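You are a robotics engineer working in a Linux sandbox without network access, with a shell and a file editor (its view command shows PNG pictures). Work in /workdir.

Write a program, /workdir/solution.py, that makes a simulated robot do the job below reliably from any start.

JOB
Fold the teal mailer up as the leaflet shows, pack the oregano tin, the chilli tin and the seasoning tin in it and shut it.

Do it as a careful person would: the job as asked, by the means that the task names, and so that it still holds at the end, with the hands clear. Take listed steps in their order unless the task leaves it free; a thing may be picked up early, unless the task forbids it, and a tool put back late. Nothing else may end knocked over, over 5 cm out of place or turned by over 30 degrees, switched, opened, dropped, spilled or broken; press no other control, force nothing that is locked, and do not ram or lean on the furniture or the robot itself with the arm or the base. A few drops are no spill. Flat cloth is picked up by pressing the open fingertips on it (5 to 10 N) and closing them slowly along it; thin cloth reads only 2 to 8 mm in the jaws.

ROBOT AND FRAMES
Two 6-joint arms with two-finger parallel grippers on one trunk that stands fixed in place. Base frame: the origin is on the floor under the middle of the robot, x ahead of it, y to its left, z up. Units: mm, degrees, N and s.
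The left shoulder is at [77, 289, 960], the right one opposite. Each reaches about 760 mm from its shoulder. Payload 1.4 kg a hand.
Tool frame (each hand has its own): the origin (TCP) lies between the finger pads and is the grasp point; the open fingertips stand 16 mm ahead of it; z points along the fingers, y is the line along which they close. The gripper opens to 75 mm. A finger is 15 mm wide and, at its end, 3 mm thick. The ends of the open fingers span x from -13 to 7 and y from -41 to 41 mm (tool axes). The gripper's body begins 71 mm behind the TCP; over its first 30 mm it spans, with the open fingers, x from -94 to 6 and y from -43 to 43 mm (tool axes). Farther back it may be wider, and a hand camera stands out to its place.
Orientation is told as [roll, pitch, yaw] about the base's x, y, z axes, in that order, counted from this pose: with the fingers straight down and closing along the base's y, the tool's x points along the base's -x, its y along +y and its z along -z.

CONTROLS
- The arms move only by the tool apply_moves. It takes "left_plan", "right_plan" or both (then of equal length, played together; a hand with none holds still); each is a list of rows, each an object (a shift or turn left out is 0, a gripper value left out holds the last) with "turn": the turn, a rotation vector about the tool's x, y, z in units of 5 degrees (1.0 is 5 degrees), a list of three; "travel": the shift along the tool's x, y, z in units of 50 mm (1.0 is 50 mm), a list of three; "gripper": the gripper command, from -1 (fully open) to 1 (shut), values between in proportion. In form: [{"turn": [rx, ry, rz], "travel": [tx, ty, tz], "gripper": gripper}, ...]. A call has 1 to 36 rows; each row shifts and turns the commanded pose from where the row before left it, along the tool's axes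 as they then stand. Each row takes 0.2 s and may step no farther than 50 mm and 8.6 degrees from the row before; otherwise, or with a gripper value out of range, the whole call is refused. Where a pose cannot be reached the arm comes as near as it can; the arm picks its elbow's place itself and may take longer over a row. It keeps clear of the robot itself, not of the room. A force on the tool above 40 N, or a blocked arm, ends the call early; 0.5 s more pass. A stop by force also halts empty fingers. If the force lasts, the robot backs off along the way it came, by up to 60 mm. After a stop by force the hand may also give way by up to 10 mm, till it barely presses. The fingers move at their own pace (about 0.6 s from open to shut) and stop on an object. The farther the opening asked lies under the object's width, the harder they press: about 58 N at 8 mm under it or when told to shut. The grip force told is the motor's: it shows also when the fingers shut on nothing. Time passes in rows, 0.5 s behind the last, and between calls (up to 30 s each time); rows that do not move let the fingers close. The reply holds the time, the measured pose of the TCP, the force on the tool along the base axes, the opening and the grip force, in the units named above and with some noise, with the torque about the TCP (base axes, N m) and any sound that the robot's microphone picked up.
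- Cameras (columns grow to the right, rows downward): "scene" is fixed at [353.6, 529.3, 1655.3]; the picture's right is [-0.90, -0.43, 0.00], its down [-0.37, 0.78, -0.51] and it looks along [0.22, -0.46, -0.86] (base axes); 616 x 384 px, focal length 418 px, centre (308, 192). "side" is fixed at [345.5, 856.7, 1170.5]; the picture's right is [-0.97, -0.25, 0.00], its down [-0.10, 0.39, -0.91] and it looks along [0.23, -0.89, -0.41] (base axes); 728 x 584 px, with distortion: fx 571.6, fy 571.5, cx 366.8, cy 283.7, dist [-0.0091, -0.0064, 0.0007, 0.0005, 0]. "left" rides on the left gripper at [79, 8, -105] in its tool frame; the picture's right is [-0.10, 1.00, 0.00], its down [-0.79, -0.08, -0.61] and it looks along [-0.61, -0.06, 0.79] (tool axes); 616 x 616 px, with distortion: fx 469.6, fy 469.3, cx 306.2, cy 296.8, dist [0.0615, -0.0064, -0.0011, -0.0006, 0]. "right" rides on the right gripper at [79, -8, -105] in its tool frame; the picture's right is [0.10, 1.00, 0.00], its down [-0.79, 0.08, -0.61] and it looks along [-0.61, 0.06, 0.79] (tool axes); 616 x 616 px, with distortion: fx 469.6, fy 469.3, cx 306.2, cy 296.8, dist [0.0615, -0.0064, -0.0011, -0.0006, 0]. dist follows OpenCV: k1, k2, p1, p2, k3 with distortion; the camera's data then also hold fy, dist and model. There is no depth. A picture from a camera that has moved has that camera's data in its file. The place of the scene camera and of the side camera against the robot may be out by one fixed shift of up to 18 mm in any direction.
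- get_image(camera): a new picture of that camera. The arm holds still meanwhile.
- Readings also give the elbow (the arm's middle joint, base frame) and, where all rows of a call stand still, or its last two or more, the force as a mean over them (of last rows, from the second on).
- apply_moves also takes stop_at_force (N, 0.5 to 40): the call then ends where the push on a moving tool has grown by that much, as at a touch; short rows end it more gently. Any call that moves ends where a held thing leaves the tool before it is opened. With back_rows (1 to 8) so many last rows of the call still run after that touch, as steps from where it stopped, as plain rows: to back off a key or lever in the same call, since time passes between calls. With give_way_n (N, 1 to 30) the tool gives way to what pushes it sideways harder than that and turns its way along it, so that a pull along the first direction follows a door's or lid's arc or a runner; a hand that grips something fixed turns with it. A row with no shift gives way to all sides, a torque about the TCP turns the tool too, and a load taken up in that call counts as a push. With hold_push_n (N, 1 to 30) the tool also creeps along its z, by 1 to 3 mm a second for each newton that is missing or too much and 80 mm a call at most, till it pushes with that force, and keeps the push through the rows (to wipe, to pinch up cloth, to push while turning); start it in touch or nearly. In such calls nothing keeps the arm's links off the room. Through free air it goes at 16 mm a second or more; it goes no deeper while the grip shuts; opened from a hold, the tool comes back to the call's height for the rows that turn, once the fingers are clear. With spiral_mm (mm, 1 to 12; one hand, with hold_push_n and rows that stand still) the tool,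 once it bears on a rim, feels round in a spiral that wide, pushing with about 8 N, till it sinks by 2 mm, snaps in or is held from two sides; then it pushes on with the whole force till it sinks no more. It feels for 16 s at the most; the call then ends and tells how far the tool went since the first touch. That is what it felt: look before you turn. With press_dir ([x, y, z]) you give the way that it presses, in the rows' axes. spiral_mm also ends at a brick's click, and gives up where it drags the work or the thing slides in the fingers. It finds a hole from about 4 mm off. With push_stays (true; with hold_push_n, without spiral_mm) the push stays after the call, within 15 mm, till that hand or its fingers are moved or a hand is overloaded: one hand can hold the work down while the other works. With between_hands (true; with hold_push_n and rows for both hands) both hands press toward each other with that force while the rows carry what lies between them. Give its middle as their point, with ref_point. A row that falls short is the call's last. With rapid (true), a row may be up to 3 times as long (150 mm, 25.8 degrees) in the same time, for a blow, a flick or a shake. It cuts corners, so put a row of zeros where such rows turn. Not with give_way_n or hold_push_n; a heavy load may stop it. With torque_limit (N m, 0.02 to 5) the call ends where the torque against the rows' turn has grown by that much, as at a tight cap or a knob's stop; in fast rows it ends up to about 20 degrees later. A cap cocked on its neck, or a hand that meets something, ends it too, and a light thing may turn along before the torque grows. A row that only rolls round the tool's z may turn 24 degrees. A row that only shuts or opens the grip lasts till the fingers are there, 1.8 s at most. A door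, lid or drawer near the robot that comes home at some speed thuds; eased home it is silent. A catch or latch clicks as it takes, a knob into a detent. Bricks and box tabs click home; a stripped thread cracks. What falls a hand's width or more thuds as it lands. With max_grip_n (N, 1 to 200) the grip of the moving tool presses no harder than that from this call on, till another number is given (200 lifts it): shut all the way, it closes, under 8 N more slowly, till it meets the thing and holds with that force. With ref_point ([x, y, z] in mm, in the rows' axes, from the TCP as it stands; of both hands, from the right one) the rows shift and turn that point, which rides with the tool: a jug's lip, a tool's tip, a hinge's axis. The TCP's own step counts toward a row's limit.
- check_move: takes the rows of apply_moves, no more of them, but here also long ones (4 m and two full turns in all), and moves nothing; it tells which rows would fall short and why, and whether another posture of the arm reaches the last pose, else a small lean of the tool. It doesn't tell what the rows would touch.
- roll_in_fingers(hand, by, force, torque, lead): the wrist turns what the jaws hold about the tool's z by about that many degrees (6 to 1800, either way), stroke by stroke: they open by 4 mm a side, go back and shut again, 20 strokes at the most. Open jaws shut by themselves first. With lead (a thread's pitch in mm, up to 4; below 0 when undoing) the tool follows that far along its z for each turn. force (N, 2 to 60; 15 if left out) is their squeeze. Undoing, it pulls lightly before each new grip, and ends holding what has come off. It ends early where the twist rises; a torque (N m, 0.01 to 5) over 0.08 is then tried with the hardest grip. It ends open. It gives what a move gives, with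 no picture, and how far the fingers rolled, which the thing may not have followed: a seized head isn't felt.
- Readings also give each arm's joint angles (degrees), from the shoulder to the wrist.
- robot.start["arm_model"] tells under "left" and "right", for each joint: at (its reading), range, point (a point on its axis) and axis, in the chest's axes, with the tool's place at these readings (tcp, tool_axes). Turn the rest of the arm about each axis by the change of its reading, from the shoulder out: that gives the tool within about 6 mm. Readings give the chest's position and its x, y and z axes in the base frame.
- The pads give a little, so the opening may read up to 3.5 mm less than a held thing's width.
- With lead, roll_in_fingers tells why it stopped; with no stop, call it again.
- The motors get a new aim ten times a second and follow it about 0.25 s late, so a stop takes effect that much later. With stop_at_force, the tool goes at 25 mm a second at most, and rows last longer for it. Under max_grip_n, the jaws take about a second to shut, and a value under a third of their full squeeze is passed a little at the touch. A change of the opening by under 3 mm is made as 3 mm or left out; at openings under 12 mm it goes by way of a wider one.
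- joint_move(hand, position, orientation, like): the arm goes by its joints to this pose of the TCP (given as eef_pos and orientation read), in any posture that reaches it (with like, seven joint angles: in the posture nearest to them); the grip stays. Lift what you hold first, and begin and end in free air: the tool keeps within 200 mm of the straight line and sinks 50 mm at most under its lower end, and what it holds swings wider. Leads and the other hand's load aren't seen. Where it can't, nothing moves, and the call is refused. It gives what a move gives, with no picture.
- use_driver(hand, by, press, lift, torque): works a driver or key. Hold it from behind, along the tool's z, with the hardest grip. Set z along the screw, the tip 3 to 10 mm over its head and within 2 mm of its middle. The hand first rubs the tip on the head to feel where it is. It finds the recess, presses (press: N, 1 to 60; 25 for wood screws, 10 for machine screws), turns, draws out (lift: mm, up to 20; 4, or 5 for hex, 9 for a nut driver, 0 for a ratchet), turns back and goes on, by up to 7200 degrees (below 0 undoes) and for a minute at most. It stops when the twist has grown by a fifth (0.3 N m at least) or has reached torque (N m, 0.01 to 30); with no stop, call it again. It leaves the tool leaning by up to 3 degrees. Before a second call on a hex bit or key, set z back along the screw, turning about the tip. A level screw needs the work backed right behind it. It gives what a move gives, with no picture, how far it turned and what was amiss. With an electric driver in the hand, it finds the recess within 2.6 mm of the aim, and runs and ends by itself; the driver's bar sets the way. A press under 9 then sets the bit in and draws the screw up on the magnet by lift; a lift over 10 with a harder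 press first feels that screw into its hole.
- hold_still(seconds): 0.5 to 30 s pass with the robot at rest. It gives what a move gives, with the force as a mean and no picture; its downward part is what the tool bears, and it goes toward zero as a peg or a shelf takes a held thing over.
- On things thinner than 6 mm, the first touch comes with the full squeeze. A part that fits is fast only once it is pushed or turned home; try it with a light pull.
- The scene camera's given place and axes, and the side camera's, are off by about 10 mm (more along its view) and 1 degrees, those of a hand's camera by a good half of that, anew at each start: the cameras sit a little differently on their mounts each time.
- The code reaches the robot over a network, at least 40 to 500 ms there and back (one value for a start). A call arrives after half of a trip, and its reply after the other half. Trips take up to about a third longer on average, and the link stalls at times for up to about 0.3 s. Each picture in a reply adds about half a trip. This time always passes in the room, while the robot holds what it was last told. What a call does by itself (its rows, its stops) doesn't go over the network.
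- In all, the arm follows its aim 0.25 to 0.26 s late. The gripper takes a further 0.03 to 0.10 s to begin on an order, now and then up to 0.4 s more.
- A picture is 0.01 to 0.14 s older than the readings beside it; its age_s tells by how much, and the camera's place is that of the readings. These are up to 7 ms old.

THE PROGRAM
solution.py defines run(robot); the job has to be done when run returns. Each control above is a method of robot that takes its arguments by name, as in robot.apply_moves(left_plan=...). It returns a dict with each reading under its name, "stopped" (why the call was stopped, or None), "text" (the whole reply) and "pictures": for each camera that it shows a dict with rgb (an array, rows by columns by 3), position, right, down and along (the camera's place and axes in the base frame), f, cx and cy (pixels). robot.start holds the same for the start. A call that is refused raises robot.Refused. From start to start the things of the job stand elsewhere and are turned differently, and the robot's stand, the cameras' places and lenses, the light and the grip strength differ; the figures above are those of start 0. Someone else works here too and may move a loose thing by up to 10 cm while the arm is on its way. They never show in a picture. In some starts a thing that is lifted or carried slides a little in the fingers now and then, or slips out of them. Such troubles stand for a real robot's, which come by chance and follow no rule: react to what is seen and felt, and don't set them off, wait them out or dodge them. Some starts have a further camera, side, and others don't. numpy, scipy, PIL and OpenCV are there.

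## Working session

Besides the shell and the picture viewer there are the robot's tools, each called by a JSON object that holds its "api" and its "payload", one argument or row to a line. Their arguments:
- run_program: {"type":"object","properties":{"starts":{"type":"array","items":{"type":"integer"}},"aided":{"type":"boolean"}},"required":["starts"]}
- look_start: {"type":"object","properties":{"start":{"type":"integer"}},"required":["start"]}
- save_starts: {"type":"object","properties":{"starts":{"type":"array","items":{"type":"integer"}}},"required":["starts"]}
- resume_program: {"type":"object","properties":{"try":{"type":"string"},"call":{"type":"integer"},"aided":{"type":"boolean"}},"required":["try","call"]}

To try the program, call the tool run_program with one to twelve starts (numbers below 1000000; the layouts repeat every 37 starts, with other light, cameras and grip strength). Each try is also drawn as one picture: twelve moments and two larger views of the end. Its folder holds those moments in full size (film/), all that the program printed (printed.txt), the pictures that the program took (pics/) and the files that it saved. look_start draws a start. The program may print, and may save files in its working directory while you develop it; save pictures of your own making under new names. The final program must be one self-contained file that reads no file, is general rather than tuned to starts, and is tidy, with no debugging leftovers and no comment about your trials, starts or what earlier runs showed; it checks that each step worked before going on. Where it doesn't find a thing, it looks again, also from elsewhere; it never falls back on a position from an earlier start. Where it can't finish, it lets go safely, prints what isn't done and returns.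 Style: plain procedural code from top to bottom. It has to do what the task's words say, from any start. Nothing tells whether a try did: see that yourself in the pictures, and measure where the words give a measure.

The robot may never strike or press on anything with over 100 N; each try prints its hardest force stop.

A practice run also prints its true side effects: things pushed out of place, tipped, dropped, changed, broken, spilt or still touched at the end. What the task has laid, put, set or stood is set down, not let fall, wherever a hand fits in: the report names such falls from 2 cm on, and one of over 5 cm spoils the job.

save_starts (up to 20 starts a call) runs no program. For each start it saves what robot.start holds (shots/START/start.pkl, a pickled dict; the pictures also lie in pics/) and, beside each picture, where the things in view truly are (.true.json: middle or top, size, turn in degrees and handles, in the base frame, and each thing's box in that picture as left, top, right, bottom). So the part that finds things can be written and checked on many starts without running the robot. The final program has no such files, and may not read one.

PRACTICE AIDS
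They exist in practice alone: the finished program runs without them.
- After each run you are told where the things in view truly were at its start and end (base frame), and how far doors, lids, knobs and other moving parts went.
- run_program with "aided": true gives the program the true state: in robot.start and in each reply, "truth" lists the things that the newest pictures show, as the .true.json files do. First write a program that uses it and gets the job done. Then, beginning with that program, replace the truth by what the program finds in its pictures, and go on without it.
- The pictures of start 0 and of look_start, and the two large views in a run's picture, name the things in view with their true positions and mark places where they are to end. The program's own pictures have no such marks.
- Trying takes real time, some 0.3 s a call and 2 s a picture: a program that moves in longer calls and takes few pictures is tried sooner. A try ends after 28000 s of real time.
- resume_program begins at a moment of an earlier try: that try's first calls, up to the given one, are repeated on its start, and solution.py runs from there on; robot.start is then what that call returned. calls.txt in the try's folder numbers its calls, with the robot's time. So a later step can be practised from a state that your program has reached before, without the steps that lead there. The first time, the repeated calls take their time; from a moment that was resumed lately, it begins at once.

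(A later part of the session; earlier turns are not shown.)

```bash
cd /workdir && cat tools/rolls.py; python3 tools/rolls.py '071'; python3 tools/rolls.py '067'
```

```text
"""usage: rolls.py PATTERN -- back wall before each first roll, and number of strokes till the clicks"""
import re,glob,sys
for d in sorted(glob.glob('/workdir/runs/%s_start*'%sys.argv[1])):
    L=open(d+'/log.txt').read().split('\n'); out=[]; seen=set(); nud=[]
    for i,l in enumerate(L):
        if l.endswith('right_back_wall'):
            k=next(j for j in range(i+1,len(L)) if L[j].startswith('make_way') or L[j].startswith('FAILED') or j==len(L)-1); lk=[x for x in L[i:k] if ' look ' in x][-1]
            g=lambda n:(re.search(r'\|.* %s[=~](-?\d+)'%n,lk) or [0,'0'])[1]
            nud.append('%s/%s'%(g('back'),g('lid')))
        if l.endswith('roll_side') and l.split()[1] not in seen:
            seen.add(l.split()[1]); s=l.split()[1][0].upper()
            k=next(j for j in range(i+1,len(L)) if L[j].startswith('make_way') or L[j].startswith('OK') or j==len(L)-1)
            mv=[x for x in L[i:k] if re.match(r'#\d+ t',x)]; first=next(j for j,x in enumerate(mv) if re.search('out%s.(89|90)'%s,x))
            vis=re.search(r'back=(\d+)',[x for x in L[:L.index(mv[first])] if ' look ' in x][-1])[1]
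            cl=[j-first for j,x in enumerate(mv) for _ in range(x.count('click'))]
            t=lambda n,x:re.search(n+r'[=~](-?\d+)',x)[1]
            out.append('%s nud %s vis %s true %s front %s clicks %s'%(s,nud,vis,t('back',mv[first]),t('front',mv[first]),cl)); nud=[]
    print(d[14:],' | '.join(out).replace("'",''))
071_start40 R nud [84/-12] vis 84 true 84 front 89 clicks [15, 15] | L nud [] vis 87 true 88 front 90 clicks [14, 14]
071_start42 R nud [84/-6, 86/2] vis 85 true 86 front 90 clicks [12, 12] | L nud [] vis 88 true 89 front 89 clicks [13, 13]
071_start43 R nud [84/-8] vis 84 true 84 front 90 clicks [14, 14] | L nud [] vis 88 true 89 front 89 clicks [14, 14]
071_start45 R nud [83/-16, 85/2] vis 85 true 85 front 90 clicks [15, 15] | L nud [] vis 88 true 88 front 89 clicks [15, 15]
071_start46 R nud [84/-6] vis 85 true 84 front 90 clicks [13, 13] | L nud [] vis 88 true 89 front 90 clicks [14, 14]
071_start48 R nud [84/-12, 85/-3] vis 86 true 85 front 89 clicks [15, 15] | L nud [] vis 87 true 89 front 88 clicks [14, 14]
071_start51 R nud [83/-6, 85/2] vis 86 true 85 front 90 clicks [15, 15] | L nud [] vis 88 true 89 front 90 clicks [14, 14]
071_start53 R nud [82/-13, 84/-4] vis 84 true 84 front 90 clicks [15, 15] | L nud [] vis 88 true 89 front 89 clicks [15, 15]
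071_start57 R nud [83/-11, 86/2] vis 88 true 86 front 90 clicks [14, 14] | L nud [] vis 87 true 88 front 89 clicks [15, 15]
071_start86 R nud [84/-9, 86/2] vis 85 true 86 front 90 clicks [15, 15] | L nud [] vis 88 true 89 front 89 clicks [15, 15]
067_start1 R nud [83/-14, 84/-8] vis 85 true 84 front 90 clicks [15, 15] | L nud [] vis 88 true 88 front 90 clicks [15, 15]
067_start23 R nud [84/-19] vis 85 true 84 front 90 clicks [23, 23] | L nud [] vis 87 true 89 front 90 clicks [18, 18]
067_start33 R nud [83/-17, 84/-8] vis 83 true 84 front 90 clicks [18, 18] | L nud [] vis 87 true 89 front 89 clicks [15, 15]
067_start34 R nud [83/-13, 84/-4] vis 83 true 84 front 90 clicks [21, 21] | L nud [] vis 87 true 88 front 90 clicks [15, 15]
067_start37 R nud [84/-18, 85/-10] vis 84 true 85 front 90 clicks [15, 15] | L nud [] vis 88 true 89 front 89 clicks [18, 18]
067_start39 R nud [84/-13, 84/-11] vis 84 true 84 front 90 clicks [18, 18] | L nud [] vis 88 true 89 front 90 clicks [15, 15]
067_start50 R nud [84/-14, 84/-12] vis 84 true 84 front 90 clicks [] | L nud [84/-12] vis 87 true 88 front 90 clicks [15, 15]
067_start52 R nud [83/-14, 84/-10] vis 84 true 84 front 90 clicks [15, 15] | L nud [] vis 88 true 88 front 90 clicks [14, 14]
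067_start57 R nud [81/-14, 82/-12] vis 84 true 82 front 92 clicks []
067_start63 R nud [84/-14, 84/-14] vis 85 true 84 front 89 clicks [21, 21] | L nud [] vis 87 true 89 front 89 clicks [18, 18]
```

```bash
cd /workdir && cat src/x_debug.py; cat tools/l.sh tools/s.sh; cat exp/s2.py
```

```text
import pickle, os, json
np.set_printoptions(precision=1, suppress=True, linewidth=220)
_LOG = open('log.txt', 'w')
DBG = {'n': 0, 'T': {}, 'pic': 0}
def LOG(*a): print(*a, file=_LOG, flush=True)
SHORT = {'front wall': 'front', 'back wall': 'back', 'lid': 'lid', 'tuck flap': 'tuck'}
for _w, _c in (('right', 'R'), ('left', 'L')):
    SHORT.update({_w + ' front ear': 'fe' + _c, _w + ' back ear': 'be' + _c, _w + ' outer wall': 'out' + _c, _w + ' wall top': 'top' + _c,
                  _w + ' inner wall': 'in' + _c, _w + ' lid wing': 'w' + _c, _w + ' wing': 'w' + _c})
def truth_line():
    T = DBG['T']; m = T.get('')
    if m is None: return ''
    return 'M%s y%.0f t%.0f ' % (np.int32(m['centre']), m['yaw'], m['tilt']) + ' '.join('%s%s%.0f' % (n, '=' if t['n'] == DBG['n'] else '~', t['now']) for n, t in sorted(T.items()) if 'now' in t and abs(t['now']) > 1.5)
class Spy:
    def __init__(self, robot):
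        self.r = robot; self.start = robot.start; self.Refused = robot.Refused; self.note(robot.start)
    def note(self, r):
        for t in r.get('truth', []):
            n = t['name'].replace('teal mailer', '').strip(); DBG['T'][SHORT.get(n, n)] = dict(t, n=DBG['n'])
    def __getattr__(self, name):
        def call(**k):
            with open('trace.pkl', 'ab') as f: pickle.dump((DBG['n'], {a: b for a, b in S.items() if a in ('aim', 'place', 'angles', 'holder', 'rest', 'tins')}), f)
            t = __import__('time').time(); r = getattr(self.r, name)(**k); DBG['wait'] = DBG.get('wait', 0) + __import__('time').time() - t
            DBG['n'] += 1; self.note(r)
            if name == 'apply_moves' and 'place' in S and not DBG.get('quiet'):
                F = mailer_frame()[1]; out = []; old = S['reply']; S['reply'] = r
                for h in HANDS:
                    if h + '_plan' in k: out.append('%s%s F%s w%.1f g%.0f' % (h[0].upper(), tip_now(h, DBG.get('at', TIP))[0], (F.T @ A(*r[h + '_force'])).round(0), r[h + '_width'], r[h + '_grasp_force']))
                S['reply'] = old
                bad = ' '.join(l for l in r['text'].split('\n') if 'reach' in l or 'stopped' in l or 'sound' in l or 'heard' in l or 'click' in l)
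                LOG('#%d t%.0f' % (DBG['n'], r['time']), *out, '|', truth_line(), bad[:200])
            elif 'heard' in r['text']: LOG('#%d' % DBG['n'], name, [l for l in r['text'].split('\n') if 'heard' in l])
            return r
        return call
def overlay(view, fit=None, k=0, text=''):
    pic, eye, axes, _ = view
    im = np.ascontiguousarray(pic['rgb'][:, :, ::-1]).copy()
    place, angles = (fit['place'], fit['angles']) if fit else (S['place'], S['angles'])
    if fit: eye, axes = fit['cameras'][k]
    o, F = mailer_frame(place)
    e = visible_edges(pic, F.T @ (eye - o), F.T @ axes, angles); off, found, hidden = find_edges(pic, e, 3)
    for uv, of, f, hd in zip(e['uv'], off, found, hidden):
        cv2.circle(im, tuple(np.int32(uv * 16)), 22, (0, 255, 0) if f and abs(of) < 1.5 else (255, 128, 0) if hd else (0, 0, 255), -1, cv2.LINE_AA, 4)
    cv2.putText(im, text, (4, im.shape[0] - 8), 0, .55, (0, 0, 0), 3); cv2.putText(im, text, (4, im.shape[0] - 8), 0, .55, (255, 255, 255), 1)
    return im
def save_state(tag):
    pickle.dump({k: v for k, v in S.items() if k not in ('robot', 'reply')}, open('state_%s.pkl' % tag, 'wb')); LOG('STATE', tag, 'call', DBG['n'])
def load_state(robot, path, n=0):
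    DBG['n'] = n; begin(Spy(robot)); S.update(pickle.load(open(path, 'rb')))
    if 'pose' in vars(robot): robot.pose = dict(S['aim']); DBG['follow'] = 1
def load_at(robot, run, n):
    import glob
    folder = glob.glob('/workdir/runs/%s*' % run)[0]
    load_state(robot, max(glob.glob(folder + '/state_*.pkl'), key=os.path.getmtime), n)
    f = open(folder + '/trace.pkl', 'rb')
    while True:
        k, small = pickle.load(f)
        if k == n: break
    S.pop('holder', 0), S.pop('rest', 0), S.update(small); save_state('loaded')
def show(*cams):
    if not DBG.get('show'): return
    for c in cams: S['robot'].get_image(camera=c)
    LOG('#%d pic' % DBG['n'], cams, truth_line())
def SEEN(views, fit, *more):
    pickle.dump({'views': [({k: a for k, a in v[0].items() if k not in ('teal', 'light', 'card', 'robot', 'rgb')}, *v[1:]) for v in views], 'jpgs': [cv2.imencode('.jpg', v[0]['rgb'][..., ::-1], [1, 97, cv2.IMWRITE_JPEG_SAMPLING_FACTOR, cv2.IMWRITE_JPEG_SAMPLING_FACTOR_444])[1] for v in views], 'place': S['place'], 'more': more,
                 'truth': {n: t['now'] for n, t in DBG['T'].items() if 'now' in t}, 'by': [f.function for f in __import__('inspect').stack()[2:6]], 'fit': fit}, open('look_%03d.pkl' % DBG['n'], 'wb'))
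    for k, v in enumerate(views):
        cv2.imwrite('fit_%03d_%d.jpg' % (DBG['n'], k), overlay(v, fit, k, '#%d %d/%d' % (DBG['n'], fit['good'], fit['seen'])))
    o, F = mailer_frame()
    LOG('#%d look %d/%d m%d' % (DBG['n'], fit['good'], fit['seen'], fit.get('mismatch', 0)), np.r_[(F.T @ A(*(fit['place'] - S['place'])[:2], 0))[:2], fit['place'][2] - S['place'][2]], 'sd', fit['place doubt'],
        ' '.join('%s=%.0f(%.1f)' % (n, fit['angles'][n], d) for n, d in fit['doubt'].items()), '|', truth_line())
def regauge():
    shift = np.mean([S['error'][h][18:20] for h in HANDS], 0)
    for h in HANDS: S['error'][h][18:20] -= shift
    S['place'][:2] -= shift
def refind(cams):
    views = [snap(c) for c in cams]
    _, x, y, yaw = match_blank(views, S['place'][:2], 60, S['place'][2] + np.arange(-30, 31, 2), 4.)
    fit = fit_mailer(views, A(x, y, yaw), S['angles']); SEEN(views, fit); S['place'] = fit['place']
def truth_room(tray, leaflet, edge):
    n = int(2 * GRID[1] / CELL) + 1; free = np.ones((n, n), np.uint8)
    P = lambda xy: np.int32((xy - GRID[0] + GRID[1]) / CELL)
    cv2.fillPoly(free, [P(placed(A(*tray), np.array([[60, 125], [60, -125], [-60, -125], [-60, 125.]])))], 0)
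    free[:, P(A(leaflet, 0))[0]:] = 0; free[P(A(0, 560))[1]:] = 0
    set_room(free == 0, CELLS[..., 0] > leaflet); S['edge'] = edge
def overview(hand='left'):
    c = placed(S['place'], A(0, 50)[None])[0]
    out = unit(np.r_[c - shoulder(hand)[:2], 0]); R = tool_axes(lean(out, 25), -out)
    fly(hand, np.r_[c, TABLE + 190], R, SHUT); refind([hand])
def truth_angles():
    names = {'fe': 'front ear ', 'be': 'back ear ', 'out': 'outer ', 'top': 'top ', 'in': 'inner ', 'w': 'wing '}
    for n, t in DBG['T'].items():
        if 'now' in t: S['angles'][n if n in PANELS else names[n[:-1]] + n[-1]] = t['now']
def DRAW(views):
    layers = []
    for own in views.values():
        for pic, eye, axes, _ in own:
            im = top_view(pic, eye, axes, pic['rgb'][..., ::-1], *GRID, CELL, TABLE); ok = top_view(pic, eye, axes, 1 - pic['robot'], *GRID, CELL, TABLE) > .99
            im[~ok] = np.nan; layers.append(im)
    import warnings; warnings.simplefilter('ignore')
    im = np.nan_to_num(np.nanmedian(layers, 0)); im[S['room'][0] < 0] = im[S['room'][0] < 0] * .6 + A(0, 0, 100); im[S['room'][1] < 0] = im[S['room'][1] < 0] * .6 + A(100, 0, 0)
    im[:, abs(CELLS[0, :, 0] - S['edge']) < 2] = (0, 255, 0); cv2.imwrite('map.png', np.uint8(im[::-1]))
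NAMES = 'bearings layout back front sideR sideL pack wingR wingL tuck shut'.split()
RESUMES = {}
def RESUME(robot):
    DBG['t'] = __import__('time').time()
    if robot.start['time'] < 5:
        begin(Spy(robot)); return 0
    load_at(robot, RESUMES['run'], RESUMES['call']); return NAMES.index(RESUMES['step'])
def STEP_DONE(k):
    import time
    LOG('OK %s #%d %.0fs wait %.0f cpu %.0f' % (NAMES[k], DBG['n'], time.time() - DBG['t'], DBG.get('wait', 0), time.process_time())); save_state(NAMES[k]); DBG['t'] = time.time()
def SHOW_TRUTH():
    if DBG['T']: print(truth_line())
def SPOIL(path):
    if DBG.get('spoil') and int(abs(S['robot'].start['left_eef_pos'][0])) % 5 < DBG.pop('spoil') and len(path) > 1:
        LOG('SPOILT'); return [{**closing_path([(70, 118, 0)])[0], 'grip': OPEN}]
    return path
#!/bin/bash
# usage: l.sh RUN [from-stage] [to-stage] -- log without moves ; L=1 keeps the moves
d=$(ls -d /workdir/runs/$1* | head -1); a=${2:+/===== $2\$/}; b=${3:+/===== $3\$/}
sed -n "${a:-1},${b:-\$}p" $d/log.txt | if [ -n "$L" ]; then grep -v 'STATE'; else grep -v '^#[0-9]* t[0-9]\|   aim\| pic \|STATE\|   fly.* lack [0-2] '; fi | sed 's/ sd \[[^]]*\]//; s/  */ /g' | cut -c1-${W:-200}
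#!/bin/bash
# side-wall view of a log
L=1 W=400 /workdir/tools/l.sh "$@" | sed 's/M\[[^]]*\] y-*[0-9]* t[0-9]*//; s/ beL[=~]-*[0-9]*//; s/ feL[=~]-*[0-9]*//; s/ L\[[^]]*\] F\[[^]]*\] w[0-9.]* g[0-9]*//' | grep -v " aim" | cut -c1-175
def run(robot):
    load_at(robot, '066_start31', 305)
    hand = 'right'; s = 1; S['heard'] = ''
    axes = roll_path(hand)[-1]['axes']
    at = lambda x, z, width, rows, down=0: step_to((x * s, -22, z), axes, opening(width), rows, -down * Z)
    sweep({hand: [at(95, 8, 34, 3)]}, max_grip_n=200)
    braced(hand, [at(96, 85, 34, 1)])
    S['angles'].update({'outer R': 52, 'top R': 50, 'inner R': 57})
    S['angles']['back'] = 85
    build_side(hand)
```

```bash
cd /workdir && cat > /tmp/k.py <<'E'
import re,glob,sys
for d in sorted(glob.glob('/workdir/runs/%s_start*'%sys.argv[1])):
    L=[l for l in open(d+'/log.txt').read().split('\n')]
    print(d[14:])
    for i,l in enumerate(L):
        if l.endswith('roll_side'):
            s=l.split()[1][0].upper()
            k=next(j for j in range(i+1,len(L)) if L[j].startswith('make_way') or L[j].startswith('OK') or j==len(L)-1)
            mv=[x for x in L[i:k] if re.match(r'#\d+ t',x)]
            cl=[j for j,x in enumerate(mv) if 'click' in x]
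            if not cl: print('  no click'); continue
            for x in mv[cl[0]-2:cl[0]+2]:
                m=re.search(s+r'\[([^]]*)\] F\[([^]]*)\] (w\S+ g\S+)',x)
                print('   ',s,x.split()[0],m[1],'|',m[2],m[3],re.search('in%s.\d+'%s,x)[0],re.search('top%s.\d+'%s,x)[0],'CLICK'*('click' in x),(re.search(r'at \d+ N',x) or [''])[0])
            print()
E
python3 /tmp/k.py 071 | grep -v '^$'
```

```text
071_start40
    R #286  95.5 -22.   24.1 | -0. -0. -1. w17.5 g0 inR=107 topR=70  
    R #287  94.9 -21.9  25.2 |  1. -0.  0. w9.1 g8 inR=110 topR=70  
    R #288  96.5 -23.8   0.3 |  2. -0. 16. w9.3 g9 inR=99 topR=82 CLICK 
    R #289 100.  -22.2   6.9 |  9. -6.  1. w34.2 g0 inR=98 topR=82  
    L #384 -95.2 -21.6   6.6 | 0. 2. 1. w8.4 g55 inL=108 topL=72  
    L #385 -96.3 -23.9  27.1 |  2.  4. -4. w17.5 g0 inL=101 topL=79  
    L #386 -94.8 -23.2  27.6 | 0. 1. 0. w8.9 g23 inL=100 topL=81 CLICK 
    L #387 -97.  -29.2  19.  | -1. -2. 34. w9.1 g24 inL=98 topL=82  
071_start42
    R #291  86.8 -21.5  10.  | -0. -1.  1. w23.0 g1 inR=86 topR=82  
    R #292  91.7 -22.6   7.4 |  1. -0.  0. w12.5 g0 inR=99 topR=80  
    R #293  92.6 -21.7   7.6 | -9.  5.  1. w8.5 g56 inR=99 topR=81 CLICK 
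    R #294  93.3 -22.7   6.3 | -1.  2. -1. w33.5 g0 inR=98 topR=81  
    L #388 -90.8 -26.5   5.2 |  2.  1. -2. w12.8 g0 inL=101 topL=78  
    L #389 -90.8 -26.8   5.2 | 4. 1. 1. w8.5 g56 inL=101 topL=80  
    L #390 -91.4 -25.   26.4 |  1.  1. -2. w16.5 g0 inL=98 topL=81 CLICK 
    L #391 -90.6 -25.2  26.5 |  0. -1.  0. w9.2 g20 inL=99 topL=82  
071_start43
    R #286  92.7 -20.5   8.8 | -3.  4.  2. w8.3 g56 inR=104 topR=76  
    R #287  94.2 -21.8  24.1 |  1. -1. -1. w17.3 g0 inR=100 topR=79  
    R #288  93.3 -22.1  24.5 | -0. -0.  0. w9.0 g22 inR=100 topR=81 CLICK 
    R #289  97.8 -25.1  14.8 | -2.  0. 29. w9.0 g23 inR=100 topR=81  
    L #386 -93.  -24.3  26.5 | -1. -2. -3. w17.5 g0 inL=108 topL=70  
    L #387 -91.5 -24.3  26.4 |  0.  2. -1. w8.8 g19 inL=106 topL=74  
    L #388 -92.9 -29.7  14.4 |  1.  2. 30. w9.4 g23 inL=99 topL=82 CLICK 
    L #389 -97.  -35.5   2.1 | -2. -5.  4. w34.2 g0 inL=98 topL=82  at 106 N
071_start45
    R #289  92.1 -22.9  25.1 |  0.  0. -2. w17.4 g0 inR=109 topR=69  
    R #290  90.8 -23.3  26.3 | -1.  0.  1. w9.0 g21 inR=110 topR=70  
    R #291  96.5 -26.6  14.6 |  3. -3. 28. w9.0 g23 inR=100 topR=81 CLICK 
    R #292  97.7 -28.1   3.9 | -6.  5.  0. w27.0 g0 inR=99 topR=81  at 104 N
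    L #381 -89.5 -23.7  26.2 |  0. -1. -2. w17.4 g0 inL=101 topL=78  
    L #382 -89.5 -23.8  27.2 | -1. -2.  0. w9.0 g23 inL=100 topL=80  
    L #383 -90.9 -30.   17.6 | -1. -4. 32. w9.0 g22 inL=99 topL=81 CLICK 
    L #384 -93.  -35.    3.7 | -0.  0.  1. w33.9 g0 inL=98 topL=82  at 81 N
071_start46
    R #312  94.3 -21.2   5.9 | -2.  1. -1. w8.3 g60 inR=101 topR=80  
    R #313  97.2 -23.3  23.3 |  3. -1. -2. w17.4 g0 inR=99 topR=80  
    R #314  94.4 -22.2  25.9 | -0.  1. -0. w9.3 g9 inR=99 topR=81 CLICK 
    R #315  97.7 -23.1  -0.  | -2.  1. 18. w9.3 g9 inR=97 topR=84  
    L #411 -93.7 -21.8   4.6 | 2. 1. 0. w8.3 g60 inL=108 topL=73  
    L #412 -95.3 -25.7  26.  |  0. -0. -2. w17.4 g0 inL=101 topL=79  
    L #413 -94.1 -25.8  25.9 | -0.  0. -1. w9.0 g23 inL=100 topL=80 CLICK 
    L #414 -96.9 -30.8  11.  |  0. -1. 29. w9.1 g24 inL=99 topL=81  
071_start48
    R #293  96.5 -20.8  25.6 | -3.  1. -2. w17.4 g0 inR=108 topR=70  
    R #294  94.  -21.4  25.  | -2.  1.  1. w9.1 g8 inR=111 topR=69  
    R #295  94.1 -25.4  -1.2 | -3.  2. 16. w9.3 g9 inR=98 topR=82 CLICK 
    R #296 101.8 -20.5   5.8 |  5. -2. -1. w34.2 g0 inR=98 topR=82  
    L #392 -93.4 -24.1  25.5 |  0. -1. -1. w17.4 g0 inL=101 topL=78  
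    L #393 -92.5 -23.9  25.9 | -1. -1.  0. w9.4 g9 inL=101 topL=80  
    L #394 -94.4 -26.3   1.1 |  2.  1. 13. w9.3 g8 inL=99 topL=82 CLICK 
    L #395 -100.6  -24.9    4.3 | -2. -0. -0. w34.2 g0 inL=98 topL=82  
071_start51
    R #294  93.6 -22.1  24.7 |  0.  0. -1. w17.4 g0 inR=109 topR=69  
    R #295  92.8 -22.9  25.  |  0. -0.  1. w8.8 g23 inR=110 topR=70  
    R #296  94.  -28.5  14.8 | -4.  3. 29. w9.0 g24 inR=100 topR=81 CLICK 
    R #297  97.5 -29.7   2.8 | -7.  5.  2. w25.8 g0 inR=98 topR=81  at 110 N
    L #417 -93.4 -24.9  24.4 | -1. -0. -1. w17.4 g0 inL=100 topL=79  
    L #418 -92.7 -25.2  24.9 |  2. -1. -0. w9.1 g23 inL=100 topL=80  
    L #419 -94.8 -31.2  16.3 | -0. -1. 31. w9.0 g23 inL=99 topL=81 CLICK 
    L #420 -97.7 -28.6  11.8 |  2.  5. -2. w33.9 g0 inL=98 topL=82  
071_start53
    R #308  95.9 -21.9  24.4 | -0.  0. -2. w17.4 g0 inR=107 topR=70  
    R #309  94.8 -22.   24.1 | -1.  2.  0. w9.0 g8 inR=110 topR=70  
    R #310  96.5 -23.8   1.7 |  0. -0. 16. w9.3 g9 inR=99 topR=81 CLICK 
    R #311 103.3 -22.5   6.7 |  7. -5.  1. w34.2 g0 inR=98 topR=81  
    L #415 -91.3 -25.2  25.7 | -1. -1. -4. w16.5 g0 inL=107 topL=70  
    L #416 -91.4 -24.9  25.9 | -1. -1.  0. w9.0 g8 inL=110 topL=70  
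    L #417 -92.2 -27.4   1.1 | -1.  1. 15. w9.3 g9 inL=99 topL=81 CLICK 
    L #418 -98.1 -23.3   5.1 | -1. -2. -0. w34.2 g0 inL=98 topL=81  
071_start57
    R #316  95.2 -21.6  24.1 | -3.  1. -2. w17.5 g0 inR=109 topR=69  
    R #317  93.  -21.8  25.8 |  1. -1.  1. w9.2 g8 inR=110 topR=70  
    R #318  94.3 -24.8  -0.1 | -1.  0. 16. w9.2 g8 inR=99 topR=81 CLICK 
    R #319 101.9 -22.9   4.  | -4.  4. -1. w34.2 g0 inR=98 topR=81  
    L #423 -92.5 -24.3  26.3 |  1.  0. -1. w17.5 g0 inL=101 topL=78  
    L #424 -91.8 -23.8  27.9 | -0. -1. -0. w9.5 g8 inL=101 topL=79  
    L #425 -93.  -26.7   2.1 | -0.  1. 12. w9.2 g8 inL=98 topL=82 CLICK 
    L #426 -98.2 -24.5   6.2 |  1.  3. -2. w34.2 g0 inL=97 topL=82  
071_start86
    R #289  93.5 -22.6  25.  | -7.  3. -2. w16.6 g0 inR=107 topR=70  
    R #290  92.3 -22.8  25.6 |  2. -2. -0. w9.1 g8 inR=110 topR=70  
    R #291  94.  -25.3  -0.8 | -4.  1. 14. w9.4 g8 inR=100 topR=81 CLICK 
    R #292 102.2 -22.7   4.5 | -5.  2. -3. w34.3 g0 inR=98 topR=81  
    L #388 -90.4 -25.2  25.9 |  1.  0. -2. w16.6 g0 inL=101 topL=78  
    L #389 -90.1 -24.8  27.4 |  1.  0. -0. w9.1 g27 inL=102 topL=78  
    L #390 -92.  -30.1  15.6 |  0. -1. 30. w9.1 g28 inL=100 topL=81 CLICK 
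    L #391 -96.4 -27.6  12.1 |  1. -2. -1. w33.8 g0 inL=98 topL=81  /tmp/k.py:14: SyntaxWarning: invalid escape sequence '\d'
  print('   ',s,x.split()[0],m[1],'|',m[2],m[3],re.search('in%s.\d+'%s,x)[0],re.search('top%s.\d+'%s,x)[0],'CLICK'*('click' in x),(re.search(r'at \d+ N',x) or [''])[0])
/tmp/k.py:14: SyntaxWarning: invalid escape sequence '\d'
  print('   ',s,x.split()[0],m[1],'|',m[2],m[3],re.search('in%s.\d+'%s,x)[0],re.search('top%s.\d+'%s,x)[0],'CLICK'*('click' in x),(re.search(r'at \d+ N',x) or [''])[0])
```

```bash
cd /workdir && cat src/g_tins.py src/h_lid.py src/i_job.py
```

```text
# ---------------------------------------------------------------- the tins

BERTHS = dict(zip(TINS, (A(-46, 16), A(46, 16), A(0, -14))))
PAD = A(-2, 0, 7)
SLANT = 31


def spot_tin(view, name, near, reach):
    """Notes where a view shows a tin; tells whether it does."""
    spot, score = match_tin(view, name, A(*near), reach)
    LOG('#%d tin' % DBG['n'], name, spot, '%.2f' % score, 'true', DBG['T'].get(name, {}).get('centre'))
    if score > .24:
        S['tins'][name] = spot
    return score > .24


def search_tin(name):
    """Looks for a tin where it was last seen, in the box and then all over the right half of the table."""
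    for sight in (A(.1, 0, -1), A(.6, .2, -1)):
        for spot in [S['tins'].get(name, A(430, -220)), A(600, -180), A(450, -40), S['place'][:2], A(360, -280), A(560, -330)]:
            survey('right', A(*spot, TABLE), sight, 380., None)
            if spot_tin(snap('right'), name, spot, 240):
                return
    raise GiveUp('the %s is not to be found' % name)


def tin_grasp(name):
    """The best way to take a tin by its sides: the point for the pads, the tool's axes, its slant and the room that it has."""
    spot = S['tins'][name]
    point = A(*spot, TABLE + 13 + 4 * (room_at(spot) < 5))
    around, slant = (a.reshape(-1, 1) for a in np.meshgrid(np.arange(0, 360, 6), (10, 17, 24, SLANT, 35, 39, 42)))
    camera = X * cos(around) + Y * sin(around)
    R = tool_axes(-Z * cos(slant) - camera * sin(slant), camera)
    p = point - R @ PAD
    score = np.minimum(np.minimum(inverse('right', p, R)[1], margin('right', p + 45 * (Z - R[..., 2]), R)), 12)
    score = np.minimum(score, clearance('right', p + 30 * Z, R, 62) + 5)
    for other in set(S['tins']) - {name}:
        for side in (-33, 33):
            score = np.minimum(score, np.linalg.norm(spot + side * R[:, :2, 1] - S['tins'][other], axis=1) - 20)
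    best = np.argmax(score - .12 * abs(slant[:, 0] - SLANT) + .5 * camera @ unit(shoulder('right') - point))
    LOG('grasp', name, point, around[best], slant[best], '%.1f' % score[best])
    return point, R[best], slant[best, 0], score[best]


def settle(hand, p, R):
    """Goes to a pose, and makes up for what the joints' friction leaves over; gives the pose that was aimed at."""
    aim = p
    for _ in range(3):
        move({hand: [(aim, R, None, 2)]}, step=15.)
        miss = p - true_pose(hand, *reading(hand))[0]
        if np.linalg.norm(miss) < 2:
            break
        aim = aim + np.clip(.8 * miss, -6, 6)
    return aim


def draw_tin(name):
    """Draws a tin toward the right shoulder with the fingertips on its top, the hand stretched out on its side."""
    top = A(*S['tins'][name], TABLE + 22)
    out = unit((top - shoulder('right')) * (1, 1, 0))
    R = max((tool_axes(lean(out, 54), side * np.cross(Z, out)) for side in (1, -1)), key=lambda R: clearance('right', top + 10 * Z - R @ TIP, R))
    pose = lambda drawn, height, press: bearing('right', top - drawn * out + height * Z - R @ TIP, R, -press * (Z + .5 * out * (drawn > 0)))
    fly('right', *pose(0, 45, 0), SHUT)
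    move({'right': [(*pose(*stage), SHUT, 5) for stage in ((0, 4, 0), (0, 0, 5), (32, 0, 5), (32, 6, 0), (32, 60, 0))]})
    search_tin(name)


def take_tin(name):
    """Takes a tin once two looks on the way agree on its place; gives the hand's slant, or None if it holds nothing."""
    point, R, slant, room = tin_grasp(name)
    if room < 2 and np.linalg.norm(point - shoulder('right')) > 650:
        return draw_tin(name)
    for back in (45, 20):
        (fly if back > 20 else lambda hand, *pose: move({hand: [pose]}))('right', point - R @ PAD + back * (Z - R[:, 2]), R, opening(64))
        if not spot_tin(snap('right'), name, point[:2], 150):
            search_tin(name)
            return None
        if np.linalg.norm(S['tins'][name] - point[:2]) > 12:
            return None
        point[:2] = S['tins'][name]
    aim = settle('right', point - R @ PAD + 20 * Z, R)
    S['taken'] = aim - 20 * Z, R
    move({'right': [(*S['taken'], None, 3)]})
    move({'right': [(*S['taken'], SHUT, 7)]}, max_grip_n=30)
    move({'right': [(aim + 25 * Z, R, None if holds_tin() else opening(64), 4)]})
    return slant if holds_tin() else None


def holds_tin():
    return 38 < S['reply']['right_width'] < 51 and S['reply']['right_grasp_force'] > 5


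def packing_step(name, height, slant=SLANT):
    """The held tin over its berth, with the hand leaning away from the lid."""
    return step_to((*BERTHS[name], height), tool_axes(lean(Y, slant), -Y), at=PAD)


def look_in(name):
    """Looks down into the box at a tin's berth; gives the view."""
    return inspect('right', A(*BERTHS[name], 20), A(-.15, .3, -.95), {'lid': 5.}, slack=(8., 3.), above=False)


def put_tin(name, slant):
    """Sets the held tin down on the floor of the box; it is let go only when it has got there."""
    for _ in range(4):
        own = np.clip(slant, SLANT - 4, SLANT + 3)
        tilt, w = abs(slant - own), packing_step(name, 105, own)
        hover('right', w['point'], w['axes'], None, PAD)
        if not holds_tin():
            return
        p, R = in_room((*BERTHS[name], 7 + 23.5 * sin(tilt) + 9 * cos(tilt)), w['axes'], PAD)
        aim = settle('right', p + 24 * Z, R) - 24 * Z
        above = lambda: true_pose('right', *reading('right'))[0][2] - p[2]
        if above() < 34:
            move({'right': [(*bearing('right', aim, R, -2 * Z), None, 5)]})
        LOG('   above %.1f' % above())
        if above() < 9:
            move({'right': [(aim, R, opening(57), 5)]})
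        sweep({'right': [w]})
        if not holds_tin():
            return
        look_in(name)
    raise GiveUp('the %s does not go into the box' % name)


def packed(name, slack):
    """Whether a tin lies near enough to its berth."""
    return np.linalg.norm(S['tins'][name] - placed(S['place'], BERTHS[name][None])[0]) < slack


def pack():
    """Packs the three tins, one after the other."""
    park('left')
    if 'holder' in S:
        make_way('right', [[packing_step(name, height) for name in TINS for height in (16, 105)]], {'left': gripping_path('left', 'side')})
        drop_wall()
    look_lid('right', {})
    for name in TINS:
        if name not in S['tins']:
            search_tin(name)
        for attempt in range(9):
            if packed(name, 8 + attempt):
                break
            slant = take_tin(name)
            if slant is not None:
                put_tin(name, slant)
                if not spot_tin(look_in(name), name, S['place'][:2], 150):
                    search_tin(name)
        else:
            raise GiveUp('the %s cannot be packed' % name)
    move({'right': [(*true_pose('right', *S['aim']['right']), None)]}, max_grip_n=200)


# ---------------------------------------------------------------- the lid

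def wing_step(hand, depth, front, width, force=(0, 0, 0)):
    """Open fingers astride a wing's crease: the front fingertip so far in from the crease and so far in front of the lid."""
    s, tilt = -SIDE[hand], panel_poses(S['angles'])['lid'][0]
    axes = tool_axes(tilt @ A(-s * sin(66), -cos(66), 0), s * X)
    return step_to(on('lid', {}, (87 - depth) * s, 180, CARD / 2 + front), axes, opening(width), 2, tilt @ (A(-s, 0, 1) * force),
                   fingertip(axes, width - 2, tilt[:, 2]) - 5 * X)


def fold_wing(hand, end):
    """Squeezes a bent wing far in and holds it there, so that it springs back to about square."""
    name, rest = 'wing ' + hand[0].upper(), S['angles']['wing ' + hand[0].upper()]

    def plans():
        path = [wing_step(hand, -36 * cos(angle) - 2, 36 * sin(angle), 60, (.5 + (angle - rest) / 22) * A(sin(angle), 0, cos(angle))) for angle in np.linspace(rest, 95, 4)]
        path += [wing_step(hand, depth, 36, width, (force, 0, 0)) for depth, width, force in ((10, 60, 2.7), (19, 58, 3), (27, 54, 3.3), (34, 46, 3.5), (40, 41, 4), (46, 40, 4.5))]
        way_out = [wing_step(hand, depth, width - 10, width) for depth, width in ((30, 44), (24, 60), (16, 72), (-5, 72), (-60, 72))]
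        return [wing_step(hand, -100, 30, 60), wing_step(hand, -36 * cos(rest) - 22, 36 * sin(rest), 60)], path, way_out

    way_in, path, way_out = plans()
    make_way(hand, [way_in + path + way_out])
    press_down(12)
    hover(hand, way_in[0]['point'], way_in[0]['axes'], way_in[0]['grip'], way_in[0]['at'])
    braced(hand, way_in)
    swing(hand, path, 10)
    for angle in (end - 10, end, end):
        tip = tip_now(hand, path[-1]['at'], 4 * SIDE[hand] * X)[0]
        depth = np.clip(87 + SIDE[hand] * (tip - given(tip))[0], 15, 50)
        front = min(depth * sin(angle) / -cos(angle) - 1.45 / cos(angle), 53.5 * sin(angle) + 1.3)
        braced(hand, [{**wing_step(hand, depth, front, front + 1, (4, 0, 0)), 'rows': 3}])
        LOG('   depth %.1f front %.1f' % (depth, front))
    call('hold_still', seconds=6)
    braced(hand, way_out)
    S['angles'][name] = 88


def flap_path(hand, name, stages, slant, grip, out=0., load=0.):
    """The way of the fingers that hold a wing or the tuck flap; a stage is the lid's slope and the flap's angle."""
    s, path = -SIDE[hand], []
    for slope, angle in stages:
        angles = {**lid_at(slope), name: angle}
        axes = panel_poses({**S['angles'], **angles})[name][0] @ tool_axes(A(-s * sin(slant), -cos(slant), 0), s * X)
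        point = on(name, angles, *((38 * s, 258) if name == 'tuck' else (108 * s, 184)), CARD / 2) - out * axes[:, 2]
        path.append(step_to(point, axes, grip, 2, -load * min(angle / 30, 1) * inward('lid', angles)))
    return path


def crease_flap(hand, name):
    """Takes a wing or the tuck flap between the fingers and bends it, and leaves the lid about upright."""
    start = S['angles']['back'] + S['angles']['lid'] - 90, S['angles'].get(name, 0)
    bent, drawn, rest = ((-36, 100), (9, 54), (-3, 52)) if name == 'tuck' else ((min(start[0], -12), 100), (-10, 54), (-10, 54))

    def plans(slant):
        way = lambda stages, grip, **more: flap_path(hand, name, stages, slant, grip, **more)
        return (way([start], opening(50), out=55) + way([start], opening(50)),
                way([start, start, *np.linspace(start, bent, 10)], SHUT, load=2 * (name == 'tuck')),
                way([*np.linspace(bent, drawn, 5), drawn, rest], SHUT) + way([rest, rest], opening(40)) + way([rest], None, out=55))

    slants = (28, 44) if name == 'tuck' else (45, 60)
    way_in, path, way_out = plans(slants[make_way(hand, [sum(plans(slant), []) for slant in slants])])
    press_down(12)
    hover(hand, way_in[0]['point'], way_in[0]['axes'], way_in[0]['grip'])
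    braced(hand, way_in + path)
    call('hold_still', seconds=3)
    braced(hand, way_out)
    S['angles'].update({**lid_at(rest[0]), name: rest[1]})


def lid_at(slope):
    """The lid's crease when the lid is so far forward of upright."""
    return {'lid': slope + 90 - S['angles']['back']}


def look_lid(hand, free, guesses=({},)):
    """Looks at the box and its lid from above and the hand's own side."""
    guesses = [{**guess, 'lid': S['angles']['lid'] + more} for guess in guesses for more in (-10, 10, 0)]
    inspect(hand, A(0, 30, 90), A(.5 * SIDE[hand], .45, -.75), {'back': 2., 'lid': 8., **free}, guesses)


def square_wing(hand):
    """Bends the wing at the hand's own end until it stands square to the lid."""
    name, end = 'wing ' + hand[0].upper(), 150
    look_lid(hand, {name: 4.})
    for _ in range(6):
        if S['angles'][name] < 35:
            crease_flap(hand, name)
        else:
            fold_wing(hand, end)
            end += 3
        look_lid(hand, {name: 8.}, [{name: angle} for angle in (0, 50, 70, 90)])
        if S['angles'][name] > 84:
            return
    raise GiveUp('the %s wing does not stay in' % hand)


def bend_tuck():
    take_hold('right', 'side', ('left', 'side'))
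    for _ in range(3):
        crease_flap('left', 'tuck')
        look_lid('left', {'tuck': 8., 'wing L': 3.}, [{'tuck': angle} for angle in (0, 30, 55)])
        if S['angles']['tuck'] > 42:
            return
    raise GiveUp('the tuck flap does not bend')


def astride(rake):
    """The left hand's axes with its fingers astride the lid's front edge."""
    return Rx(rake) @ tool_axes(lean(X, 20), -X)


def closing_path(stages):
    """The way of the open fingers that bring the lid down, one on the tuck flap and one, but for a gap, on the lid."""
    path = []
    for slope, tuck, gap in stages:
        rake, angles = max(slope + tuck / 2 - 90, -slope / 2), {**lid_at(slope), 'tuck': tuck}
        width = min((38 * sin(tuck) + 2 - 2 * cos(tuck)) / cos(slope - rake) + gap, 73)
        across = max(tuck - 50, 6) / 13
        along = (np.interp(slope, (-10, 15, 60), (40, 100, 150)) - across * (38 + 114 * cos(tuck))) / (114 * sin(tuck))
        force = panel_poses({**S['angles'], **angles})['tuck'][0] @ (0, along, across) if gap > 0 else A(0, 1, -2.6)
        path.append(step_to(on('tuck', angles, 15, 274, -.5), astride(rake), opening(width), 3, force, fingertip(astride(rake), width - 2, -Y) + 5 * X))
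    return path


def pressing_path(slope, rake, width, spot):
    """The way of the rear finger, at a spot of the lid, while the front finger swings clear and the lid is pressed home."""
    stages = [(slope, angle, width, 3) for angle in np.linspace(rake, 8, 5)[1:]] + [(slope, 8, wide, 3) for wide in np.linspace(width, 68, 4)[1:]]
    stages += [(angle, 8, 68, force) for angle, force in zip(np.linspace(slope, 92, 6)[1:], (4, 6, 8, 10, 13))]
    return [step_to(on('lid', lid_at(angle), *spot), astride(rake), opening(width), 2, -force * Z, fingertip(astride(rake), width - 2, Y) + 5 * X)
            for angle, rake, width, force in stages]


def lid_slope():
    return S['angles']['back'] + S['angles']['lid'] - 90


def see_lid(stages, above):
    """Reads the lid's slope and the tuck flap's angle from the right, where the hand is out of the left arm's way."""
    inspect('right', A(0, -10, 80), A(-.72, .36, -.6), {'lid': 8., 'tuck': 7.}, [{**lid_at(slope), 'tuck': tuck} for slope, tuck in stages], ASTRAY, 395., above)
    park('right')


def fork_lid(top):
    """Bends the tuck flap in and takes it and the lid, at a slope, between the fingers; gives the aim's last shift.

    With the lid steep the table takes the push; with the lid half down the right hand has to press on a side wall meanwhile.
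    """
    slope, tuck = lid_slope(), S['angles']['tuck']
    path = closing_path([(slope + (top - slope) * share, tuck + (112 - tuck) * bent, gap) for share, bent, gap in
                         ((0, .02, 30), (.25, .08, 30), (.5, .16, 30), (.75, .27, 28), (.9, .42, 24), (1, .58, 20), (1, .74, 15), (1, .88, 10), (1, 1, 7), (1, 1, 7))])
    if top > 24:
        hold('right', step_to((92, -35, 64), tool_axes(lean(Y - X, 50), -X - Y)), 8)
    hover('left', path[0]['point'] + 25 * Z, path[0]['axes'], path[0]['grip'], path[0]['at'])
    shift = swing('left', closing_path([(top + 4, 115, 0)]), 3.5, swing('left', path, 10))
    if top > 24:
        let_go(40)
    S['angles'].update(**lid_at(top), tuck=115)
    return shift


def tuck_in():
    """Brings the lid down till the tuck flap is inside the box; gives the way on from there, or the way to let go if it is not."""
    top, place = max(lid_slope() + 2, 20), S['place']
    shift, path = fork_lid(top), closing_path(np.linspace((top + 4, 115, 0), (70, 118, 0), 8))
    see_lid([(top + more, tuck) for more in (-8, 8, 0) for tuck in (62, 115)], False)
    if S['angles']['tuck'] < 77 or apart(S['place'], place) > 30:
        return [{**path[0], 'grip': OPEN}]
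    S['place'], w = place, path[-1]
    swing('left', path[1:] + [w], 3.5, shift)
    if tip_now('left', w['at'])[0][2] > w['point'][2] + 14:
        return [{**w, 'grip': OPEN}]
    S['angles'].update(**lid_at(69), tuck=112)
    width, (turned, shift) = 37.5 * (1 - w['grip']), panel_poses(S['angles'])['lid']
    spot = (tip_now('left', fingertip(w['axes'], width - 2, Y) + 5 * X, w['force'])[0] - shift) @ turned
    return pressing_path(69, turn_of(w['axes'] @ astride(0).T)[0], width, (*spot[:2], -.5))


def shut_lid():
    """Brings the lid down with its wings and tuck flap inside the walls, and presses it home."""
    start = closing_path([(lid_slope(), S['angles']['tuck'], 30)])[0]
    way_down = closing_path([(15, 70, 28), (20, 112, 7), (50, 117, 0), (70, 118, 0)]) + pressing_path(69, 39, 40, (15, 200))
    if 'holder' in S:
        make_way('left', [[{**start, 'point': start['point'] + 25 * Z}] + way_down])
        drop_wall()
    park('right')
    for _ in range(3):
        look_lid('left', {'tuck': 5., 'wing L': 3., 'wing R': 3.})
        if lid_slope() < 66:
            path = tuck_in()
            save_state('n'); path = SPOIL(path)
        else:
            path = pressing_path(lid_slope(), 8, 68, (15, 200, -.5))[6:]
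            hover('left', path[0]['point'] + 25 * Z, path[0]['axes'], path[0]['grip'], path[0]['at'])
        for w in path:
            sweep({'left': [w]})
        if len(path) > 1:
            call('hold_still', seconds=12)
        sweep({'left': [{**path[-1], 'force': np.zeros(3), 'point': path[-1]['point'] + height * Z, 'rows': 5} for height in (6, 100)]})
        park('left')
        see_lid(((15, 60), (30, 65), (45, 68), (72, 100), (82, 94), (90, 90)), True)
        if lid_slope() > 82:
            return
    raise GiveUp('the lid does not shut')


# ---------------------------------------------------------------- the job

def build_right_side():
    take_hold('left', 'front', ('left', 'upright'))
    build_side('right')


def build_left_side():
    take_hold('right', 'side', ('left', 'upright'))
    build_side('left')


def square_right_wing():
    if 'holder' not in S:
        park('right')
        look_lid('left', {})
    take_hold('left', 'side', ('right', 'side'))
    square_wing('right')


def square_left_wing():
    take_hold('right', 'side', ('left', 'side'))
    square_wing('left')


def withdraw():
    """Puts back a tin that is held, lets go of the mailer and takes both hands out of the way."""
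    if holds_tin():
        p, R = S['taken']
        fly('right', p + 30 * Z, R)
        move({'right': [(p, R, None, 6), (p, R, opening(64), 5), (p + 40 * Z, R, None)]})
    if 'holder' in S:
        park(OTHER[S['holder'][0]], opening(30))
        drop_wall() if 'rest' in S else let_go()
    for hand in sorted(HANDS, key=lambda hand: -reading(hand)[0][2]):
        park(hand, opening(30))


def find_mailer():
    """Finds the mailer and all its creases anew."""
    inspect('left', A(0, 20, 50), Rz(-S['place'][2]) @ A(.3, -.1, -1), dict.fromkeys(list(PANELS)[1:], 6.), slack=ASTRAY, distance=400.)


STEPS = (('finding the blank and the tins', get_bearings),
         ('laying the blank out', lay_out),
         ('raising the back wall', raise_back_wall),
         ('raising the front wall', raise_front_wall),
         ('rolling the right side wall over its ears', build_right_side),
         ('rolling the left side wall over its ears', build_left_side),
         ('packing the tins', pack),
         ('folding in the right wing of the lid', square_right_wing),
         ('folding in the left wing of the lid', square_left_wing),
         ('bending the tuck flap', bend_tuck),
         ('shutting the lid', shut_lid))


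def run(robot):
    begin(robot)
    done, setbacks, lost = 0, 0, False
    done = RESUME(robot)
    while done < len(STEPS) and setbacks < 4:
        try:
            LOG('=====', NAMES[done])
            if lost:
                find_mailer()
            STEPS[done][1]()
            STEP_DONE(done)
            done, lost = done + 1, False
        except (GiveUp, robot.Refused, ValueError, cv2.error) as trouble:
            print('Setback in %s: %s.' % (STEPS[done][0], trouble))
            LOG('FAILED', NAMES[done], repr(trouble), '|', truth_line())
            setbacks, lost = setbacks + 1, done > 0
            withdraw()
    if done < len(STEPS):
        print('Not done: %s.' % ', '.join(what for what, _ in STEPS[done:]))
    else:
        print('The mailer is folded, packed and shut.')
    SHOW_TRUTH()
```

```bash
cd /workdir && cat > /tmp/k2.py <<'E'
import re,glob,sys
# single-hand stops: force of the other hand before and after
for d in sorted(glob.glob('/workdir/runs/0[4-7]*_start*')):
    try: L=[l for l in open(d+'/log.txt').read().split('\n') if re.match(r'#\d+ t',l)]
    except: continue
    for i,l in enumerate(L):
        head=l.split('|')[0]
        if ('stopped' in l or 'reach' in l) and not(' L[' in head and ' R[' in head):
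            o='R' if ' L[' in head else 'L'
            pat=r' %s\[([^]]*)\] F\[([^]]*)\]'%o
            b=[(x.split()[0],re.search(pat,x.split('|')[0])) for x in L[max(0,i-6):i]]; b=[x for x in b if x[1]]
            a=[(x.split()[0],re.search(pat,x.split('|')[0])) for x in L[i+1:i+6]]; a=[x for x in a if x[1]]
            if a and b and float(b[-1][1][2].split()[2])>6:
                print(d[14:],l.split()[0],re.search(r'(stopped|out of reach).{0,70}',l)[0],'| before',b[-1][0],b[-1][1][2],'after',a[0][0],a[0][1][2])
E
python3 /tmp/k2.py | cut -c1-220
```

```text
071_start40 #388 stopped in row 2 (left hand): the force on the tool passed its limit at 165 N | before #387  2. -1. 14. after #389 -0.  0. -1.
071_start42 #393 stopped in row 2 (left hand): the force on the tool passed its limit at 64 N  | before #392  2. -1. 14. after #394  0. -0.  0.
071_start43 #389 stopped in row 2 (left hand): the force on the tool passed its limit at 106 N | before #388  1.  1. 10. after #390  2. -0.  0.
071_start45 #292 stopped in row 2 (right hand): the force on the tool passed its limit at 104  | before #291 -2. -2. 14. after #293 -0. -0.  1.
071_start45 #384 stopped in row 2 (left hand): the force on the tool passed its limit at 81 N  | before #383 -0.  1. 10. after #385 -0. -0. -0.
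071_start46 #415 stopped in row 2 (left hand): the force on the tool passed its limit at 73 N  | before #414  0.  0. 13. after #416 -0. -0.  0.
071_start51 #297 stopped in row 2 (right hand): the force on the tool passed its limit at 110  | before #296 -3. -1. 17. after #298 -0. -0. -0.
```

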